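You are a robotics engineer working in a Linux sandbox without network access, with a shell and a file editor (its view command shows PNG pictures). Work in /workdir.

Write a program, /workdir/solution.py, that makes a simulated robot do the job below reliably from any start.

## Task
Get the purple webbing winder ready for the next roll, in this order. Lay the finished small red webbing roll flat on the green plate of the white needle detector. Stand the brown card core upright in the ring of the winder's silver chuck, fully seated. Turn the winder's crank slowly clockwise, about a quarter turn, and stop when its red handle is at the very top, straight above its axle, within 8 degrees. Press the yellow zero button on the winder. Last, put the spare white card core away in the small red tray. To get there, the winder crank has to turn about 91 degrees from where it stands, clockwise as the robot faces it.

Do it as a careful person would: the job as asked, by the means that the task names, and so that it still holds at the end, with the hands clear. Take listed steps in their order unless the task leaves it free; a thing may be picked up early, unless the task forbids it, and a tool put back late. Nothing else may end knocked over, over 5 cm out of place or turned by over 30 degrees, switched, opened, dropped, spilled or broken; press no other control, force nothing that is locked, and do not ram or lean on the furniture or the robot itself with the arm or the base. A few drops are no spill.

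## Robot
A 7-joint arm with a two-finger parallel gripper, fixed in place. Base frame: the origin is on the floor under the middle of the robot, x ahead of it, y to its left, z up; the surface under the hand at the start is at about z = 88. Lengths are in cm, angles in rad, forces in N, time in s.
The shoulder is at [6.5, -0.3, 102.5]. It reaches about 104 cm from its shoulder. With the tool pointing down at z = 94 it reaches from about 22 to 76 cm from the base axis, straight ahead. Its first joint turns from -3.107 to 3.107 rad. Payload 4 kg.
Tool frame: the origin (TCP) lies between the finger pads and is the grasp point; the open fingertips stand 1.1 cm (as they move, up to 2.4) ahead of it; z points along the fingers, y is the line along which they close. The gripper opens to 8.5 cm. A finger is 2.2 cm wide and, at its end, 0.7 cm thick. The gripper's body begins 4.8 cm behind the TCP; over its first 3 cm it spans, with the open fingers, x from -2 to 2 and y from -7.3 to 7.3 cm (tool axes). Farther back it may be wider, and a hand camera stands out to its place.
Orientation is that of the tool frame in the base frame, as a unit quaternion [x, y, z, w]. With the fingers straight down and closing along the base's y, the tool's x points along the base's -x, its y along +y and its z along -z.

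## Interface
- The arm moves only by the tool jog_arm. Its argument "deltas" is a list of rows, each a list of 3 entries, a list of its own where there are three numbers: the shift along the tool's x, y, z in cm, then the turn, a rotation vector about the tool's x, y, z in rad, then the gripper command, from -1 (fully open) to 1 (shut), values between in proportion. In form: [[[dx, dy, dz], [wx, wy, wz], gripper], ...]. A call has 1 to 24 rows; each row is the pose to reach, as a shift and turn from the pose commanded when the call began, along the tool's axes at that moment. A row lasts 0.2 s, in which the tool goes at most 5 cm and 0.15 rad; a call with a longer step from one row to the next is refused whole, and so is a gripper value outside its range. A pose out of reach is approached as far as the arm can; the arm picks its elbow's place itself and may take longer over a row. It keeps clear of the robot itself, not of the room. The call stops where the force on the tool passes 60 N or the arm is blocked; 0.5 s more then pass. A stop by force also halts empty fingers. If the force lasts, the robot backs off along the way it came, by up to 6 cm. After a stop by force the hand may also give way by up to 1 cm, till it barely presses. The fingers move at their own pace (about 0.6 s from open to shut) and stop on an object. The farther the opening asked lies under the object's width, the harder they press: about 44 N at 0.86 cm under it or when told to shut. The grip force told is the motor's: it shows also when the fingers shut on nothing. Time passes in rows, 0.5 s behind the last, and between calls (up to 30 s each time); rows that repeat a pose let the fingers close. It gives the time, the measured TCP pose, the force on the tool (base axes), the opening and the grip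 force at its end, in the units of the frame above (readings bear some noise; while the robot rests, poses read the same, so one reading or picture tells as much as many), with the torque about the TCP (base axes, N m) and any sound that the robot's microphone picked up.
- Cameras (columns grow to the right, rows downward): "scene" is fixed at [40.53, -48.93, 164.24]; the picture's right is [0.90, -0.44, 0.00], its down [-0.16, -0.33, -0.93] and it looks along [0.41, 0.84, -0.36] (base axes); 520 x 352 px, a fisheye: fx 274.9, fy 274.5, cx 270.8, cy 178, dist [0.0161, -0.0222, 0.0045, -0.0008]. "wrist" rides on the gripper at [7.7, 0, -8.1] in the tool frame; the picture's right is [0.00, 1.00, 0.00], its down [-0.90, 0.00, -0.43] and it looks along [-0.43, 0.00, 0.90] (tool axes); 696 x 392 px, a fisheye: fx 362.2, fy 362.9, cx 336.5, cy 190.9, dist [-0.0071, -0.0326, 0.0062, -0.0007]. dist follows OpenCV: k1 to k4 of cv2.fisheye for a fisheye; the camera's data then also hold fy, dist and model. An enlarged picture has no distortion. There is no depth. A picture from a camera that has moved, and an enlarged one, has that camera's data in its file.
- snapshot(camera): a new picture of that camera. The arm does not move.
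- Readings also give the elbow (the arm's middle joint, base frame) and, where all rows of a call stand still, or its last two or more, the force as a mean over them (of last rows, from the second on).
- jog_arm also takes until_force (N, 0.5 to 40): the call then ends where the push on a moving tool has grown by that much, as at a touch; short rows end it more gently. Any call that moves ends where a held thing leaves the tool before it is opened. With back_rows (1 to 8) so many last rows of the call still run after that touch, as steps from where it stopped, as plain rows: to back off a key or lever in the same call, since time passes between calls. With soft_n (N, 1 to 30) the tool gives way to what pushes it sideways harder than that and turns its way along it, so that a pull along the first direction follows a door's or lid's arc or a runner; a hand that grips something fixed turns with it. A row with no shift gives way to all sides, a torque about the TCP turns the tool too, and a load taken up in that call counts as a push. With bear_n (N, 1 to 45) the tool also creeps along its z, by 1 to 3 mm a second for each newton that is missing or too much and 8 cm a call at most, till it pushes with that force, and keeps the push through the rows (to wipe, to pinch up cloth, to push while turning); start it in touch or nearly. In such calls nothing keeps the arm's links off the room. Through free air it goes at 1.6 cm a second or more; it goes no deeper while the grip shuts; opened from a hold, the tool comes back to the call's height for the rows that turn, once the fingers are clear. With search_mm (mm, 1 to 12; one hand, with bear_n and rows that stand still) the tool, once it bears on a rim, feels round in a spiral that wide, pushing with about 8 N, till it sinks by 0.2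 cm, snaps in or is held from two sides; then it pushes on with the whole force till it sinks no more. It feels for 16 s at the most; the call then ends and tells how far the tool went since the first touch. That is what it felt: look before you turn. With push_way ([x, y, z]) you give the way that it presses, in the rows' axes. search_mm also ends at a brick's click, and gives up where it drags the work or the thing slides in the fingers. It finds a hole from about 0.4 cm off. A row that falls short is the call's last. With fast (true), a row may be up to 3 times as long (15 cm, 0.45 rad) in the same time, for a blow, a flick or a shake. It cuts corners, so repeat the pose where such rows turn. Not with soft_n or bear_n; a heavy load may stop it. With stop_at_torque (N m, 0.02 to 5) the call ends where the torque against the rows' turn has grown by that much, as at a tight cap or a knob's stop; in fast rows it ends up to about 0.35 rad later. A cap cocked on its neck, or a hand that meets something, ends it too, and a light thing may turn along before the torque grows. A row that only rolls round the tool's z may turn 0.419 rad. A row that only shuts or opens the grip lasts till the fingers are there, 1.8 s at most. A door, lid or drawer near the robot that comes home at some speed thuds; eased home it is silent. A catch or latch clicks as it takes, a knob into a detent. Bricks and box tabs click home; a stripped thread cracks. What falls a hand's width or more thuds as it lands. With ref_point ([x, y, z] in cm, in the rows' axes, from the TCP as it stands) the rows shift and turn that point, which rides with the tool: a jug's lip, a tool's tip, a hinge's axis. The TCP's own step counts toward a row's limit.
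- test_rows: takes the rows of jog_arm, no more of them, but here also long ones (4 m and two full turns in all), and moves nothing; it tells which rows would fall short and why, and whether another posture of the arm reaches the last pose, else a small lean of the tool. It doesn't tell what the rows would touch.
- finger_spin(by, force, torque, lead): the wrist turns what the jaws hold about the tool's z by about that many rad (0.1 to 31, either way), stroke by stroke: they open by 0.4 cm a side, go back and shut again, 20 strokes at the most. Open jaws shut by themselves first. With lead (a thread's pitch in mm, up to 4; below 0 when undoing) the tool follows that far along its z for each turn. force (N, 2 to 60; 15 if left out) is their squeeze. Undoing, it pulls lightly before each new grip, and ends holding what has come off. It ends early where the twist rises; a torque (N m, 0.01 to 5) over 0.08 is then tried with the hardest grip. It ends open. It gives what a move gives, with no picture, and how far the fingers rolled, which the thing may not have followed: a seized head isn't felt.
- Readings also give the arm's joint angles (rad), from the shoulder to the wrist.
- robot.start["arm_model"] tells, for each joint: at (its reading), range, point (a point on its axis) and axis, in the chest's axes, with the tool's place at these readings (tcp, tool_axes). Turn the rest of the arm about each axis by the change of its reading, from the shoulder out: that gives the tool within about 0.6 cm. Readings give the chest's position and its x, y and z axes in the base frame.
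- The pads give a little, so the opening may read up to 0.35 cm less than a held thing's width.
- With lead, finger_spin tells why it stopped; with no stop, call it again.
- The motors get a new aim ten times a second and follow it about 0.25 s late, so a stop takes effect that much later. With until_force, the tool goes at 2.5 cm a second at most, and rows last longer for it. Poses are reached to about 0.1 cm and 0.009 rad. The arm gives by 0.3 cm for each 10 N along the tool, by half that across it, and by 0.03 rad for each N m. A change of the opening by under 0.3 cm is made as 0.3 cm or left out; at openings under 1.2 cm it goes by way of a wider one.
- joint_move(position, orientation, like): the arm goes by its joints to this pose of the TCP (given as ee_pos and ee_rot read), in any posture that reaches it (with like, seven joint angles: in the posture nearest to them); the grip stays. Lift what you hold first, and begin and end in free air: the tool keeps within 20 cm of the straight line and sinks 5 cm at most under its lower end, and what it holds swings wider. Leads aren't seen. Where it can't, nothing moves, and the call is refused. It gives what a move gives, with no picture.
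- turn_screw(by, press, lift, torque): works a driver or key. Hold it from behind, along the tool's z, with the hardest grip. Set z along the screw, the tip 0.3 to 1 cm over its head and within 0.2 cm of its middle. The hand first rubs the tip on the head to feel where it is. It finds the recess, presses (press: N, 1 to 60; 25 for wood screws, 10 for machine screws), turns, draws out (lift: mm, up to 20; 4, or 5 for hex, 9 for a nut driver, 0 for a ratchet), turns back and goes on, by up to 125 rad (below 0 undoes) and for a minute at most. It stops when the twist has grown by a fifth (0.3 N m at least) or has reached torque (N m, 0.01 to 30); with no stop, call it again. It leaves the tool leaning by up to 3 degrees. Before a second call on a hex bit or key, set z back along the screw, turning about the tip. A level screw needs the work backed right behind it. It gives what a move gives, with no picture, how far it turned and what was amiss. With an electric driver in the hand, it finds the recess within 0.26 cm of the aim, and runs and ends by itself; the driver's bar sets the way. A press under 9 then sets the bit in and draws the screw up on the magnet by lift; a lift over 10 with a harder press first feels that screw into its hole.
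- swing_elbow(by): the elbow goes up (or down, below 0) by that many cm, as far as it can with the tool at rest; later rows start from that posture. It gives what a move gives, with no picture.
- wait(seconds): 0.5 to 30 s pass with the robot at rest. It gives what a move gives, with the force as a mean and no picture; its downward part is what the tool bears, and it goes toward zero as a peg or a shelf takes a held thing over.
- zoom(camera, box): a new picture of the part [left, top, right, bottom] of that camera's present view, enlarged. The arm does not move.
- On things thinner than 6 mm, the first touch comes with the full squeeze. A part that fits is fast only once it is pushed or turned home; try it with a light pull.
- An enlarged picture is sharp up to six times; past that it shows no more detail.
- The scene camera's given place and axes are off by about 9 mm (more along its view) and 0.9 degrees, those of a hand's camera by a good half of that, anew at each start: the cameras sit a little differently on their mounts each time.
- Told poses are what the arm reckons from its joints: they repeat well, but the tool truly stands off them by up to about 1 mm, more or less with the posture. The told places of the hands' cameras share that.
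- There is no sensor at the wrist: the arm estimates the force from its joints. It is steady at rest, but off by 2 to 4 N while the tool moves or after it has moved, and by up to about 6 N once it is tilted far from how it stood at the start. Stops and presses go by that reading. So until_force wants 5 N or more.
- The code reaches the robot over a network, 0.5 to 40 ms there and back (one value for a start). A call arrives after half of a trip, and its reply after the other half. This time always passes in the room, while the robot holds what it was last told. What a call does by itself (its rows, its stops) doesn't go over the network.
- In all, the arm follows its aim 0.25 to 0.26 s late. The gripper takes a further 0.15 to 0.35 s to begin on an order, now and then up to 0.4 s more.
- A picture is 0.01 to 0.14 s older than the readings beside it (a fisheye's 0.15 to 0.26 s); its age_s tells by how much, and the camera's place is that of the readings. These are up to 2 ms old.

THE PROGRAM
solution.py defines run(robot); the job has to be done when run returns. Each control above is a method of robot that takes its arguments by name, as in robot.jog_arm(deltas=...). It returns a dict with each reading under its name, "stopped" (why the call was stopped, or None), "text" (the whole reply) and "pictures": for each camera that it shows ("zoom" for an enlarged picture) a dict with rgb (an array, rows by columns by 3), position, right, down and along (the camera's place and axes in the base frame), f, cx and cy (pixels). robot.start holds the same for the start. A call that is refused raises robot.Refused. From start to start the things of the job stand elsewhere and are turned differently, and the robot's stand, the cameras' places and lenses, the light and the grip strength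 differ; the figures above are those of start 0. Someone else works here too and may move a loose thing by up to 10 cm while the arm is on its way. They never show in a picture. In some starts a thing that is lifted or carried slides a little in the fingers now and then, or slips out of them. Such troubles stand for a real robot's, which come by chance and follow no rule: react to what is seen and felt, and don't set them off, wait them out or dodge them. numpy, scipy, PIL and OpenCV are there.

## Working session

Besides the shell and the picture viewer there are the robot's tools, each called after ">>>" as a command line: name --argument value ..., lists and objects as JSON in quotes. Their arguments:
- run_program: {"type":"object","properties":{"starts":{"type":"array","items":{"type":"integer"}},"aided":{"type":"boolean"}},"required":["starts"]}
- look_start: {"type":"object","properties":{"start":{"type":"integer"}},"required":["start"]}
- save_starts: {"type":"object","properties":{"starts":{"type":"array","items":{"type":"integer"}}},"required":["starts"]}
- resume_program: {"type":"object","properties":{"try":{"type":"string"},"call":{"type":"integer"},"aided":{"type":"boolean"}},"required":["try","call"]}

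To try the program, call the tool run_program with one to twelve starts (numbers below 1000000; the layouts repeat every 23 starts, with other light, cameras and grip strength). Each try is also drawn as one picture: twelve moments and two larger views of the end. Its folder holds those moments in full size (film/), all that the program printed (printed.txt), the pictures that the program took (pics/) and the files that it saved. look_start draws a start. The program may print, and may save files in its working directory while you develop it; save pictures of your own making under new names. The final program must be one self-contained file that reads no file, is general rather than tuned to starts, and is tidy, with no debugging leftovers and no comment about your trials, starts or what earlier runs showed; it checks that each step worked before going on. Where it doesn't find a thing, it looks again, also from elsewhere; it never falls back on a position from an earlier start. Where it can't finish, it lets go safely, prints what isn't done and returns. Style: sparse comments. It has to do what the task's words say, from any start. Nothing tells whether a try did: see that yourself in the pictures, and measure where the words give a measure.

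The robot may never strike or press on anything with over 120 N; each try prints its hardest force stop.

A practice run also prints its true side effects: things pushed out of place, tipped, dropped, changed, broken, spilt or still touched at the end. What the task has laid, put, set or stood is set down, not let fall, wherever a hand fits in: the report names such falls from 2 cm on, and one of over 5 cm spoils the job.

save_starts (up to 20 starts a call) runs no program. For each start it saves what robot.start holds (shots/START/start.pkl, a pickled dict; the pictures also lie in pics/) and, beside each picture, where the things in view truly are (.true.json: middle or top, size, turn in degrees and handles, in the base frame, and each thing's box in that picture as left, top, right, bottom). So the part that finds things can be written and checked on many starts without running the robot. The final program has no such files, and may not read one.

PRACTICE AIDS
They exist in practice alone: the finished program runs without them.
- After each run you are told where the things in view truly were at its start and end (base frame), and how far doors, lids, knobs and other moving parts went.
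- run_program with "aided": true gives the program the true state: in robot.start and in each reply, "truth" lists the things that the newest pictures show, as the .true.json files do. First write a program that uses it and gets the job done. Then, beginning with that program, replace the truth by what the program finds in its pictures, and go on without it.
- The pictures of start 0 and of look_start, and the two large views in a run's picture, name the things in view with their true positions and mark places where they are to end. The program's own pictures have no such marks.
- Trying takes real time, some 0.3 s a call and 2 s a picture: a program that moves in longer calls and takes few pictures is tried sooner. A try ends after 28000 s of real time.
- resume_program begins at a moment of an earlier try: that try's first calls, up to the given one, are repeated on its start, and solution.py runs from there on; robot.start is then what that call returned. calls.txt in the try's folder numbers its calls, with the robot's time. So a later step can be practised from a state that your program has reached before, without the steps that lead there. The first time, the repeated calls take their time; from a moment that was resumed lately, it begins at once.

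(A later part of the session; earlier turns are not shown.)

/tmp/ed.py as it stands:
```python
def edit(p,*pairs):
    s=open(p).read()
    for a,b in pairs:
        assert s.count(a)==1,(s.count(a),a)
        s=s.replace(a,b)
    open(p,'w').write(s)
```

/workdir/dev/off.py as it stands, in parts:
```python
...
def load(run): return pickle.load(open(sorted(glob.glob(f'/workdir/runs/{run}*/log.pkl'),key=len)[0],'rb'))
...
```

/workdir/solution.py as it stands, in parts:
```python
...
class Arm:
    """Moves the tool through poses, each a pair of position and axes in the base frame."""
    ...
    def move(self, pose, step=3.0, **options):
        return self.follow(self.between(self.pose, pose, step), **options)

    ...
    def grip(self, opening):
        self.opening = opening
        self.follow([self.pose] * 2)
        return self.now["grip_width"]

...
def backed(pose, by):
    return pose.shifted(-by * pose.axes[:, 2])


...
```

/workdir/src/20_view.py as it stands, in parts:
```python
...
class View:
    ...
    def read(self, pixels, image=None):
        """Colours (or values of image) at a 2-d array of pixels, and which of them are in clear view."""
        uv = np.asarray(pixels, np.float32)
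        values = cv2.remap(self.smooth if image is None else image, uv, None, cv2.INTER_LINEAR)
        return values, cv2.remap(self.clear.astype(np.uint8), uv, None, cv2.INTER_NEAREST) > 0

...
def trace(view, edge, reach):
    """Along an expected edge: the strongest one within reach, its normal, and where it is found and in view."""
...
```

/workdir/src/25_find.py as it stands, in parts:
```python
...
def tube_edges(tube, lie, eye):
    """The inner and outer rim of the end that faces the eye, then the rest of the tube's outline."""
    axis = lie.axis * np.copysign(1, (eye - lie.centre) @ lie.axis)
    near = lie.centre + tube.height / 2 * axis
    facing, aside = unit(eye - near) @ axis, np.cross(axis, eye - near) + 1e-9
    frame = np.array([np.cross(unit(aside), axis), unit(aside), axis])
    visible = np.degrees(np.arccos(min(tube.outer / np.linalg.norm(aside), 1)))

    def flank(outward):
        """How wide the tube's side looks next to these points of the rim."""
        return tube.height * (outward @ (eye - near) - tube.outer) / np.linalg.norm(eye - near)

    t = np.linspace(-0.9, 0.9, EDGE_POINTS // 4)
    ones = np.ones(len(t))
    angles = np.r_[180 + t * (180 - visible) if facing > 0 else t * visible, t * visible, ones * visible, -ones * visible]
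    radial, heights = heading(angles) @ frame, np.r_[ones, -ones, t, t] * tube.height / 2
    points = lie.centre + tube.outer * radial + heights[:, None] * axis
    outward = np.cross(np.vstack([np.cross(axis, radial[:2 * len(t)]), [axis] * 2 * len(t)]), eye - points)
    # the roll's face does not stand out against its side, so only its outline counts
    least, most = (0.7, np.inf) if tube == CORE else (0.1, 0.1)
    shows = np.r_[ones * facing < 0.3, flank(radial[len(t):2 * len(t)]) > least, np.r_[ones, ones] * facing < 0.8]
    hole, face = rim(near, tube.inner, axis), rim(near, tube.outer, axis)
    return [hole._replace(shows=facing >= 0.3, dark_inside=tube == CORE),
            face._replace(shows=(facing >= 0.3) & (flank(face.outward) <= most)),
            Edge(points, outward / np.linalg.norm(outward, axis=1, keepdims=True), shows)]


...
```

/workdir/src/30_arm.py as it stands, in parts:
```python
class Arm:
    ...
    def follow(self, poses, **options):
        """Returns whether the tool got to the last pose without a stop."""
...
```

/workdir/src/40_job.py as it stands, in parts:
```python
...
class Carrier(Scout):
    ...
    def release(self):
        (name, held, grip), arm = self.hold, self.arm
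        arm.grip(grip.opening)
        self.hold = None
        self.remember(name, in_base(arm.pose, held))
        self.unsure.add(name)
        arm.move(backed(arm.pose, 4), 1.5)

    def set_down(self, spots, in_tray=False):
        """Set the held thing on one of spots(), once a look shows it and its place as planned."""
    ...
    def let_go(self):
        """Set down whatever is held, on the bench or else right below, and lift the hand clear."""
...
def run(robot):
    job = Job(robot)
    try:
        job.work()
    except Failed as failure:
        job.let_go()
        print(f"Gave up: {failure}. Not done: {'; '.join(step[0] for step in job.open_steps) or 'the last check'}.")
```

```bash
cd /workdir; python - <<'E'
import re
for run,a,b in (('028_start111',14,34),('028_start1002',34,52)):
    L=open(f'runs/{run}/trace.txt').read().split('\n')
    print(run)
    for i,l in enumerate(L[a:b],a):
        l=re.sub(r'\[-?\d+\.\d+(, -?\d+\.\d+){6}\]','',l)
        print(i,l[:330])
E
```

```text
028_start111
14 jog_arm 1 {} 44.0 [57.25, 32.9, 108.22] [-0.1, -0.7, 0.0] 5.92  [] 6 [('roll', [60.8, 32.0, 101.8], 0), ('core', [32.4, 54.0, 90.7], 0), ('core', [42.9, 48.9, 90.7], 0), ('tray', [44.2, 13.0, 90.7], 0)]
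15 jog_arm 13 {'until_force': 8} 47.1 [57.2, 32.92, 103.39] [-0.1, 0.3, -2.0] 5.92  [] 6 [('roll', [60.8, 32.0, 101.8], 0), ('core', [32.4, 54.0, 90.7], 0), ('core', [42.9, 48.9, 90.7], 0), ('tray', [44.2, 13.0, 90.7], 0)]
16 jog_arm 2 {} 48.9 [57.19, 32.92, 103.4] [-0.9, -0.1, -1.2] 3.74  ['mean force: [-0.37, 0.24, -1.9]'] 6 [('roll', [60.7, 31.9, 101.9], 0), ('core', [32.4, 54.0, 90.7], 0), ('core', [42.9, 48.9, 90.7], 0), ('tray', [44.2, 13.0, 90.7], 0)]
17 jog_arm 8 {} 51.1 [55.75, 34.28, 106.99] [0.9, -0.8, -2.0] 3.74  [] 6 [('roll', [59.2, 33.3, 105.5], 0), ('core', [32.4, 54.0, 90.7], 0), ('core', [42.9, 48.9, 90.7], 0), ('tray', [44.2, 13.0, 90.7], 0)]
18 jog_arm 23 {} 56.3 [71.05, -12.13, 99.64] [-1.2, -0.4, -2.6] 3.59  [] 6 [('roll', [74.6, -13.1, 98.0], 0), ('core', [32.4, 54.0, 90.7], 0), ('core', [42.9, 48.9, 90.7], 0), ('tray', [44.2, 13.0, 90.7], 0)]
19 jog_arm 1 {} 57.1 [71.01, -12.14, 99.62] [-1.0, 0.2, -3.3] 3.59  ['mean force: [-1.13, 0.12, -3.25]'] 6 [('roll', [74.6, -13.1, 97.9], 0), ('core', [32.4, 54.0, 90.7], 0), ('core', [42.9, 48.9, 90.7], 0), ('tray', [44.2, 13.0, 90.7], 0)]
20 jog_arm 1 {} 57.9 [71.24, -12.16, 99.65] [-0.7, 0.5, -3.0] 3.59  [] 7 [('roll', [74.8, -13.1, 97.9], 0), ('core', [32.4, 54.0, 90.7], 0), ('core', [42.9, 48.9, 90.7], 0), ('tray', [44.2, 13.0, 90.7], 0)]
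21 jog_arm 17 {'until_force': 7} 61.3 [71.2, -12.1, 97.24] [-0.8, 0.4, -0.7] 3.59  ["stopped in row 15: the force on the tool changed by as much as was asked; the commanded pose now lies on the row's line, as far along as the tool got"] 7 [('roll', [74.8, -13.1, 95.6], 0), ('core', [32.4, 54.0, 90.7], 0), ('core', [42.9, 48.9, 90.7
22 jog_arm 2 {} 62.7 [71.19, -12.09, 97.19] [0.1, 0.4, -1.8] 5.88  ['mean force: [-0.15, 0.4, -1.35]'] 7 [('roll', [75.9, -13.4, 95.8], 1), ('core', [32.4, 54.0, 90.7], 0), ('core', [42.9, 48.9, 90.7], 0), ('tray', [44.2, 13.0, 90.7], 0)]
23 jog_arm 3 {} 63.8 [71.11, -12.11, 101.29] [0.0, 0.1, -1.3] 5.92  [] 7 [('roll', [74.3, -12.7, 95.5], 0), ('core', [32.4, 54.0, 90.7], 0), ('core', [42.9, 48.9, 90.7], 0), ('tray', [44.2, 13.0, 90.7], 0)]
24 jog_arm 24 {} 69.2 [71.21, -2.28, 110.73] [-1.0, 0.5, -0.4] 5.92  ['mean force: [-0.8, 0.85, -0.27]'] 7 [('roll', [74.3, -12.7, 95.5], 0), ('core', [32.4, 54.0, 90.7], 0), ('core', [42.9, 48.9, 90.7], 0), ('tray', [44.2, 13.0, 90.7], 0)]
25 jog_arm 1 {} 69.9 [71.21, -2.28, 110.74] [-0.8, 0.5, -0.5] 5.92  ['mean force: [-0.89, 0.6, -0.33]'] 7 [('roll', [74.3, -12.7, 95.5], 0), ('core', [32.4, 54.0, 90.7], 0), ('core', [42.9, 48.9, 90.7], 0), ('tray', [44.2, 13.0, 90.7], 0)]
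26 jog_arm 11 {} 72.8 [67.09, -21.4, 110.82] [1.7, 2.1, -1.3] 5.92  ['mean force: [1.56, 1.84, -1.11]'] 8 [('roll', [74.3, -12.7, 95.5], 0), ('core', [32.4, 54.0, 90.7], 0), ('core', [42.9, 48.9, 90.7], 0), ('tray', [44.2, 13.0, 90.7], 0)]
27 jog_arm 1 {} 73.6 [67.08, -21.39, 110.83] [1.5, 2.1, -1.3] 5.92  ['mean force: [1.67, 2.12, -1.3]'] 8 [('roll', [74.3, -12.7, 95.5], 0), ('core', [32.4, 54.0, 90.7], 0), ('core', [42.9, 48.9, 90.7], 0), ('tray', [44.2, 13.0, 90.7], 0)]
28 jog_arm 24 {} 79.6 [57.02, 29.85, 116.4] [0.9, 2.6, -1.5] 5.92  ['mean force: [0.77, 2.7, -1.69]'] 9 [('roll', [74.3, -12.7, 95.5], 0), ('core', [32.4, 54.0, 90.7], 0), ('core', [42.9, 48.9, 90.7], 0), ('tray', [44.2, 13.0, 90.7], 0)]
29 jog_arm 1 {} 80.4 [57.02, 29.85, 116.41] [1.0, 2.4, -1.7] 5.92  ['mean force: [0.95, 2.4, -1.49]'] 9 [('roll', [74.3, -12.7, 95.5], 0), ('core', [32.4, 54.0, 90.7], 0), ('core', [42.9, 48.9, 90.7], 0), ('tray', [44.2, 13.0, 90.7], 0)]
30 jog_arm 20 {} 86.3 [34.43, 52.9, 100.0] [-0.9, 1.6, -0.9] 3.0  [] 10 [('roll', [74.3, -12.7, 95.5], 0), ('core', [32.4, 54.0, 90.7], 0), ('core', [42.9, 48.9, 90.7], 0), ('tray', [44.2, 13.0, 90.7], 0)]
31 jog_arm 1 {} 87.1 [34.4, 52.87, 99.97] [-1.1, 1.8, -1.5] 3.0  ['mean force: [-1.03, 1.75, -1.61]'] 10 [('roll', [74.3, -12.7, 95.5], 0), ('core', [32.4, 54.0, 90.7], 0), ('core', [42.9, 48.9, 90.7], 0), ('tray', [44.2, 13.0, 90.7], 0)]
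32 jog_arm 1 {} 88.2 [34.36, 52.68, 98.02] [0.0, 1.4, 1.1] 3.0  [] 11 [('roll', [74.3, -12.7, 95.5], 0), ('core', [32.4, 54.0, 90.7], 0), ('core', [42.9, 48.9, 90.7], 0), ('tray', [44.2, 13.0, 90.7], 0)]
33 jog_arm 12 {'until_force': 8} 91.1 [34.35, 52.76, 93.19] [-0.9, -0.6, -1.2] 3.0  [] 11 [('roll', [74.3, -12.7, 95.5], 0), ('core', [32.4, 54.0, 90.7], 0), ('core', [42.9, 48.9, 90.7], 0), ('tray', [44.2, 13.0, 90.7], 0)]
028_start1002
34 jog_arm 1 {} 91.0 [27.56, 39.0, 97.94] [-0.5, 0.5, -0.4] 2.96  [] 11 [('roll', [64.5, -17.9, 95.5], 0), ('core', [25.5, 38.4, 90.8], 0), ('core', [35.9, 38.4, 90.7], 0), ('tray', [27.0, 6.6, 90.7], 0)]
35 jog_arm 12 {'until_force': 8} 93.9 [27.55, 39.07, 93.25] [0.3, 0.7, -0.1] 2.96  [] 11 [('roll', [64.5, -17.9, 95.5], 0), ('core', [24.9, 32.3, 90.7], 0), ('core', [35.9, 38.4, 90.7], 0), ('tray', [27.0, 6.6, 90.7], 0)]
36 jog_arm 2 {} 95.5 [27.54, 39.07, 93.24] [0.4, 0.7, -0.2] 0.0  ['mean force: [0.28, 0.72, -0.28]'] 11 [('roll', [64.5, -17.9, 95.5], 0), ('core', [24.9, 32.3, 90.7], 0), ('core', [35.9, 38.4, 90.7], 0), ('tray', [27.0, 6.6, 90.7], 0)]
37 jog_arm 2 {} 97.2 [27.54, 39.07, 93.24] [0.1, 0.7, 0.0] 2.99  ['mean force: [0.31, 0.72, -0.28]'] 11 [('roll', [64.5, -17.9, 95.5], 0), ('core', [24.9, 32.3, 90.7], 0), ('core', [35.9, 38.4, 90.7], 0), ('tray', [27.0, 6.6, 90.7], 0)]
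38 jog_arm 5 {} 98.7 [27.52, 39.02, 100.05] [-0.7, -1.4, -1.2] 2.99  [] 11 [('roll', [64.5, -17.9, 95.5], 0), ('core', [24.9, 32.3, 90.7], 0), ('core', [35.9, 38.4, 90.7], 0), ('tray', [27.0, 6.6, 90.7], 0)]
39 jog_arm 11 {} 101.5 [24.66, 40.12, 105.9] [0.3, -0.9, -0.6] 2.99  ['mean force: [0.27, -0.65, -0.71]'] 11 [('roll', [64.5, -17.9, 95.5], 0), ('core', [24.9, 32.3, 90.7], 0), ('core', [35.9, 38.4, 90.7], 0), ('tray', [27.0, 6.6, 90.7], 0)]
40 jog_arm 1 {} 102.2 [24.66, 40.13, 105.9] [0.2, -0.9, -0.6] 2.99  ['mean force: [0.35, -1.07, -0.71]'] 11 [('roll', [64.5, -17.9, 95.5], 0), ('core', [24.9, 32.3, 90.7], 0), ('core', [35.9, 38.4, 90.7], 0), ('tray', [27.0, 6.6, 90.7], 0)]
41 jog_arm 12 {} 105.4 [40.25, 27.9, 105.74] [1.3, 0.3, 0.5] 2.99  [] 12 [('roll', [64.5, -17.9, 95.5], 0), ('core', [24.9, 32.3, 90.7], 0), ('core', [35.9, 38.4, 90.7], 0), ('tray', [27.0, 6.6, 90.7], 0)]
42 jog_arm 1 {} 106.1 [40.26, 27.9, 105.74] [1.4, 0.5, 0.5] 2.99  ['mean force: [1.31, 0.43, 0.72]'] 12 [('roll', [64.5, -17.9, 95.5], 0), ('core', [24.9, 32.3, 90.7], 0), ('core', [35.9, 38.4, 90.7], 0), ('tray', [27.0, 6.6, 90.7], 0)]
43 jog_arm 15 {} 110.3 [14.22, 39.49, 105.91] [-0.6, -0.1, 0.6] 2.99  ['mean force: [-1.01, 0.09, 0.69]'] 13 [('roll', [64.5, -17.9, 95.5], 0), ('core', [24.9, 32.3, 90.7], 0), ('core', [35.9, 38.4, 90.7], 0), ('tray', [27.0, 6.6, 90.7], 0)]
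44 jog_arm 1 {} 111.0 [14.2, 39.49, 105.9] [-0.7, 0.0, 0.7] 2.99  ['mean force: [-0.51, 0.0, 0.67]'] 13 [('roll', [64.5, -17.9, 95.5], 0), ('core', [24.9, 32.3, 90.7], 0), ('core', [35.9, 38.4, 90.7], 0), ('tray', [27.0, 6.6, 90.7], 0)]
45 jog_arm 15 {} 114.8 [30.64, 22.58, 105.73] [0.6, -0.1, -2.4] 2.99  [] 14 [('roll', [64.5, -17.9, 95.5], 0), ('core', [24.9, 32.3, 90.7], 0), ('core', [35.9, 38.4, 90.7], 0), ('tray', [27.0, 6.6, 90.7], 0)]
46 jog_arm 1 {} 115.6 [30.63, 22.6, 105.71] [0.3, 0.0, -2.7] 2.99  ['mean force: [0.34, -0.01, -2.55]'] 14 [('roll', [64.5, -17.9, 95.5], 0), ('core', [24.9, 32.3, 90.7], 0), ('core', [35.9, 38.4, 90.7], 0), ('tray', [27.0, 6.6, 90.7], 0)]
47 jog_arm 20 {} 120.6 [33.7, 36.53, 116.9] [-1.1, 0.0, -0.2] 2.99  ['mean force: [-1.11, -0.03, -0.33]'] 15 [('roll', [64.5, -17.9, 95.5], 0), ('core', [24.9, 32.3, 90.7], 0), ('core', [35.9, 38.4, 90.7], 0), ('tray', [27.0, 6.6, 90.7], 0)]
48 jog_arm 1 {} 121.3 [33.7, 36.51, 116.91] [-1.1, -0.1, -0.3] 2.99  ['mean force: [-1.06, -0.12, -0.11]'] 15 [('roll', [64.5, -17.9, 95.5], 0), ('core', [24.9, 32.3, 90.7], 0), ('core', [35.9, 38.4, 90.7], 0), ('tray', [27.0, 6.6, 90.7], 0)]
49 jog_arm 11 {} 124.1 [33.91, 17.68, 116.92] [0.3, 0.4, -1.5] 2.99  ['mean force: [-0.14, -0.2, -1.33]'] 16 [('roll', [64.5, -17.9, 95.5], 0), ('core', [24.9, 32.3, 90.7], 0), ('core', [35.9, 38.4, 90.7], 0), ('tray', [27.0, 6.6, 90.7], 0)]
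50 jog_arm 1 {} 124.9 [33.91, 17.7, 116.91] [0.1, 0.1, -1.7] 2.99  ['mean force: [0.31, 0.29, -1.48]'] 16 [('roll', [64.5, -17.9, 95.5], 0), ('core', [24.9, 32.3, 90.7], 0), ('core', [35.9, 38.4, 90.7], 0), ('tray', [27.0, 6.6, 90.7], 0)]
51 jog_arm 13 {} 128.4 [47.13, 24.83, 116.39] [1.3, -0.7, 0.2] 2.99  [] 17 [('roll', [64.5, -17.9, 95.5], 0), ('core', [24.9, 32.3, 90.7], 0), ('core', [35.9, 38.4, 90.7], 0), ('tray', [27.0, 6.6, 90.7], 0)]
```

```bash
cd /workdir; cat > /tmp/a.py <<'E'
import pickle,glob,numpy as np
from scipy.spatial.transform import Rotation as Rot
np.set_printoptions(precision=2,suppress=True,linewidth=170)
rows=[];cores=[]
for f in sorted(glob.glob('/workdir/runs/0*/states.pkl')):
    S=pickle.load(open(f,'rb')); run=f.split('/')[-2]
    def near(s,name):
        c=[t for t in s[4] if t['name']==name]
        return min(c,key=lambda t:np.linalg.norm(np.subtract(t['centre'],s[1]))) if c else None
    w0=None
    for i in range(1,len(S)-1):
        a,b,c=S[i-1:i+2]
        if 3.2<b[3]<4.2 and a[3]>5.5 and np.linalg.norm(np.subtract(a[1],b[1]))<.3: w0=b[3]; t0=near(b,'small webbing roll'); y0=np.degrees(np.arctan2(*Rot.from_quat(b[2]).as_matrix()[1::-1,1]))
        for name,lo,hi,op,out in (('small webbing roll',3.2,4.2,5.5,rows),('card core',.3,1.4,2.6,cores)):
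            if lo<a[3]<hi and op<b[3]<op+.7 and np.linalg.norm(np.subtract(a[1],b[1]))<.4:
                p,q,r=(near(s,name) for s in (a,b,c))
                if p and q and r and np.linalg.norm(np.subtract(p['centre'],a[1]))<6:
                    out.append((np.linalg.norm(np.subtract(q['centre'],p['centre'])),np.linalg.norm(np.subtract(r['centre'],q['centre'])),run,w0 if out is rows else 0,a[3],round((y0-t0['yaw'])%360) if out is rows and t0 else 0))
for out in (rows,cores):
    print(len(out))
    for r in sorted(out,reverse=True)[:8]: print('%.2f %.2f'%r[:2],*r[2:])
print(sorted((r[4],r[3],r[5]) for r in rows))
E
python /tmp/a.py
```

```text
50
1.16 1.77 028_start111 3.74 3.59 167
0.20 0.00 016_start48 3.65 3.65 40
0.17 0.00 015_start64 3.88 3.88 122
0.14 0.00 017_start51 3.84 3.84 121
0.14 0.00 028_start1104 3.87 3.84 120
0.14 0.00 028_start1022 3.89 3.84 121
0.14 0.00 019_start104 3.84 3.84 120
0.14 0.00 018_start57 3.87 3.84 121
124
17.43 0.51 013_start7 0 0.71 0
10.29 0.00 013_start5 0 0.94 0
4.65 0.00 013_start3 0 0.94 0
3.34 2.74 017_start55 0 1.35 0
3.04 0.00 017_start51 0 0.7 0
2.54 1.08 013_start1 0 0.92 0
2.39 2.51 013_start4 0 0.68 0
2.16 0.10 013_start5 0 1.25 0
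[(3.59, 3.74, 167), (3.64, 3.64, 42), (3.65, 3.65, 40), (3.67, 3.67, 151), (3.71, 3.71, 167), (3.83, 3.89, 120), (3.83, 3.89, 121), (3.83, 3.89, 122), (3.84, 3.84, 118), (3.84, 3.84, 120), (3.84, 3.84, 120), (3.84, 3.84, 121), (3.84, 3.87, 120), (3.84, 3.87, 121), (3.84, 3.88, 120), (3.84, 3.88, 121), (3.84, 3.88, 121), (3.84, 3.88, 121), (3.84, 3.89, 121), (3.85, 3.85, 120), (3.85, 3.85, 120), (3.85, 3.88, 121), (3.85, 3.88, 121), (3.85, 3.89, 121), (3.85, 3.89, 121), (3.85, 3.89, 122), (3.85, 3.92, 122), (3.86, 3.86, 122), (3.86, 3.86, 122), (3.87, 3.87, 77), (3.87, 3.87, 121), (3.87, 3.87, 121), (3.87, 3.87, 122), (3.88, 3.88, 119), (3.88, 3.88, 120), (3.88, 3.88, 121), (3.88, 3.88, 121), (3.88, 3.88, 121), (3.88, 3.88, 121), (3.88, 3.88, 121), (3.88, 3.88, 122), (3.88, 3.88, 122), (3.89, 3.89, 120), (3.89, 3.89, 121), (3.89, 3.89, 121), (3.89, 3.89, 122), (3.89, 3.89, 122), (3.89, 3.89, 122), (3.89, 3.89, 122), (3.92, 3.92, 129)]
```

```bash
cd /workdir; sed -n 26,34p runs/028_start111/calls.txt | cut -c1-150; cat > /tmp/mk.py <<'E'
import sys,glob
src=''.join(open(f).read() for f in sorted(glob.glob('/workdir/src/*.py')))
open('/workdir/solution.py','w').write(src+'''
def run(robot):
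    arm=Arm.__new__(Arm); arm.robot=robot; arm.now=robot.start; arm.opening=0; arm.shoulder=np.array([6.5,-.3,102.5])
    def show(tag): print(tag,arm.now['ee_pos'],arm.now['grip_width'],arm.now['wrist_force'],[(t['centre'],t['tilt']) for t in arm.now['truth'] if 'roll' in t['name']])
'''+open(sys.argv[1]).read())
E
cat > /tmp/body.py <<'E'
    arm.grip(5.87); show('open')
    for i in range(6):
        arm.move(backed(arm.pose,0.6),0.2); show('up')
E
python /tmp/mk.py /tmp/body.py
```

```text
26 57.1 s jog_arm
27 57.1 s snapshot
28 57.9 s jog_arm
29 61.3 s jog_arm
30 62.7 s jog_arm
31 63.8 s jog_arm
32 69.2 s jog_arm
33 69.9 s jog_arm
34 69.9 s snapshot
```

>>> resume_program --try "028_start111" --call 29 --aided true

```text
start 111: the program ran to its end; ended at 70 s after 7 calls; force stops 0; side effects: none; picture: runs/029_start111/film.png
truly, at the start (base frame, cm): small webbing roll middle [60.8, 32.0, 101.8], turned 179.0 degrees; needle detector plate top [76.8, -13.0, 94.3], turned -90.0 degrees; card core middle [32.4, 54.0, 90.7], turned -167.0 degrees; winder chuck top [60.8, 32.0, 99.4], turned -1.0 degrees; winder crank middle [49.1, 36.0, 97.4], turned to 88.9 degrees (shut 0.0, open 360.0); webbing winder zero button middle [75.8, 32.0, 104.5], slid to -0.0 (shut 0.0, open 0.4); card core middle [42.9, 48.9, 90.7], turned -19.0 degrees; red tray middle [44.2, 13.0, 90.7], turned -172.0 degrees; winder chuck middle [60.8, 32.0, 99.5], turned to 88.9 degrees (shut 0.0, open 360.0); detector test card middle [51.9, -34.0, 88.4], turned -90.0 degrees
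truly, at the end (base frame, cm): small webbing roll middle [75.3, -13.3, 95.5], turned -173.0 degrees; needle detector plate top [76.8, -13.0, 94.3], turned -90.0 degrees; card core middle [32.4, 54.0, 90.7], turned -167.0 degrees; winder chuck top [60.8, 32.0, 99.4], turned -1.0 degrees; winder crank middle [49.1, 36.0, 97.4], turned to 88.8 degrees (shut 0.0, open 360.0); webbing winder zero button middle [75.8, 32.0, 104.5], slid to -0.0 (shut 0.0, open 0.4); card core middle [42.9, 48.9, 90.7], turned -19.0 degrees; red tray middle [44.2, 13.0, 90.7], turned -172.0 degrees; detector gain dial middle [90.7, -5.5, 101.5], turned to 0.0 degrees (shut 0.0, open 140.0); needle detector power switch middle [90.7, 3.0, 101.5], turned to 0.0 degrees (shut 0.0, open 90.0); detector test card middle [51.9, -34.0, 88.4], turned -90.0 degrees; needle detector cord middle [95.5, 13.7, 90.3]; needle detector plug middle [98.5, 16.0, 99.5], turned -90.0 degrees
truly, parts that move: winder crank turns from 0 (shut) to 360 (open) degrees: 88.9 at the start, 88.8 to 88.9 on the way, 88.8 at the end; webbing winder zero button slides from 0 (shut) to 4 (open) mm: -0 at the start, -0 to -0 on the way, -0 at the end; winder chuck turns from 0 (shut) to 360 (open) degrees: 88.9 at the start, 88.8 to 88.9 on the way, 88.8 at the end; counting scale sample button slides from 0 (shut) to 4 (open) mm: -0 at the start, -0 to -0 on the way, -0 at the end; detector gain dial turns from 0 (shut) to 140 (open) degrees: 0 at the start, 0 to 0 on the way, 0 at the end; needle detector power switch turns from 0 (shut) to 90 (open) degrees: 0 at the start, 0 to 0 on the way, 0 at the end; sample size dial turns from 0 (shut) to 140 (open) degrees: 0 at the start, 0 to 0 on the way, 0 at the end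; supply platter turns from 0 (shut) to 360 (open) degrees: -0 at the start, -0 to -0 on the way, -0 at the end
open [71.19, -12.08, 97.19] 5.88 [0.2, 0.3, -1.6] [([75.9, -13.4, 95.8], 1)]
up [71.14, -12.1, 97.84] 5.88 [-1.1, -0.4, -2.0] [([75.7, -13.3, 96.3], 8)]
up [71.14, -12.09, 98.47] 5.92 [-1.8, -0.4, -1.3] [([75.3, -13.3, 95.5], 0)]
up [71.12, -12.08, 98.98] 5.92 [-1.4, -0.3, -1.2] [([75.3, -13.3, 95.5], 0)]
up [71.12, -12.09, 99.65] 5.92 [-0.6, -0.4, -1.4] [([75.3, -13.3, 95.5], 0)]
up [71.13, -12.1, 100.16] 5.92 [-1.2, -0.4, -0.6] [([75.3, -13.3, 95.5], 0)]
up [71.12, -12.11, 100.84] 5.92 [-0.3, -1.0, -1.0] [([75.3, -13.3, 95.5], 0)]
```

```bash
cd /workdir; cat > /tmp/e.py <<'E'
exec(open('/tmp/ed.py').read())
edit('src/40_job.py',
('''        arm.move(backed(arm.pose, 4), 1.5)

    def set_down''','''        # slowly at first, so that a thing that clings to a finger slides off
        arm.follow([backed(arm.pose, by) for by in (*np.linspace(0.15, 1.8, 12), 2.8, 4)])

    def set_down'''))
E
python /tmp/e.py; cat src/*.py > /tmp/final.py; python -m pyflakes /tmp/final.py 2>&1 | head; awk 'length>120{print FILENAME":"FNR": "length}' src/*.py; python - <<'E'
import re,ast
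s=open('/tmp/final.py').read(); t=ast.parse(s)
names=set()
for n in ast.walk(t):
    if isinstance(n,(ast.FunctionDef,ast.ClassDef)): names.add(n.name)
    if isinstance(n,ast.Name) and isinstance(n.ctx,ast.Store): names.add(n.id)
    if isinstance(n,ast.Attribute) and isinstance(n.ctx,ast.Store): names.add(n.attr)
    if isinstance(n,ast.alias): names.add(n.asname or n.name)
    if isinstance(n,ast.arg): names.add(n.arg)
print([n for n in names if len(re.findall(r'\b'+n+r'\b',s))<2])
print([l.strip() for l in s.split('\n') if '#' in l])
E
sed -n '/^def hull_distance/,/^def fit_outline/p' src/*.py
```

```text
python3.13: No module named pyflakes
src/25_find.py:105: 122
[]
["# The winder's own frame lies on the bench under the chuck, with x toward the zero button.", 'HANDLE_LAG = 1.0  # the pads give, so the handle trails the hand', 'glare = np.interp(val, (0.85, 1), (1, 0.65))  # it washes colours out', "# the roll's face does not stand out against its side, so only its outline counts", "# a core's outer rim is left out of the wide search: from afar it is easily taken for the inner one", 'self.follow([self.pose])  # a picture is older than its readings, so the arm has to be at rest', '# slowly at first, so that a thing that clings to a finger slides off']
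def hull_distance(corners, points):
    """Signed distance of 2-d points from the convex hull of the corners."""
    hull = corners[cv2.convexHull(corners.astype(np.float32), returnPoints=False).ravel()]
    edges = np.roll(hull, -1, 0) - hull
    normals = edges[:, ::-1] * [1, -1] / np.maximum(np.linalg.norm(edges, axis=1, keepdims=True), 1e-9)
    return (points @ normals.T - (hull * normals).sum(1)).max(1)


def fit_outline(shown, body, guesses):
```

```bash
cd /workdir; cat > /tmp/e.py <<'E'
exec(open('/tmp/ed.py').read())
edit('src/25_find.py',
('''    angles = np.r_[180 + t * (180 - visible) if facing > 0 else t * visible, t * visible, ones * visible, -ones * visible]
''','''    near_rim = 180 + t * (180 - visible) if facing > 0 else t * visible
    angles = np.r_[near_rim, t * visible, ones * visible, -ones * visible]
'''))
edit('src/40_job.py',
('''    except Failed as failure:
        job.let_go()''','''    except Exception as failure:
        job.let_go()'''))
E
python /tmp/e.py; cat src/*.py > solution.py; python -c "import solution"; awk 'length>120' solution.py; grep -n "truth\|open(\|print(" solution.py; wc -l solution.py; cp -r src /tmp/src_b6; md5sum solution.py
```

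```text
1500:                print(f"Trying again: {mishap}.")
1511:        print(f"Gave up: {failure}. Not done: {'; '.join(step[0] for step in job.open_steps) or 'the last check'}.")
1511 solution.py
208c987dd6c6730096dd6a66f3620924  solution.py
```

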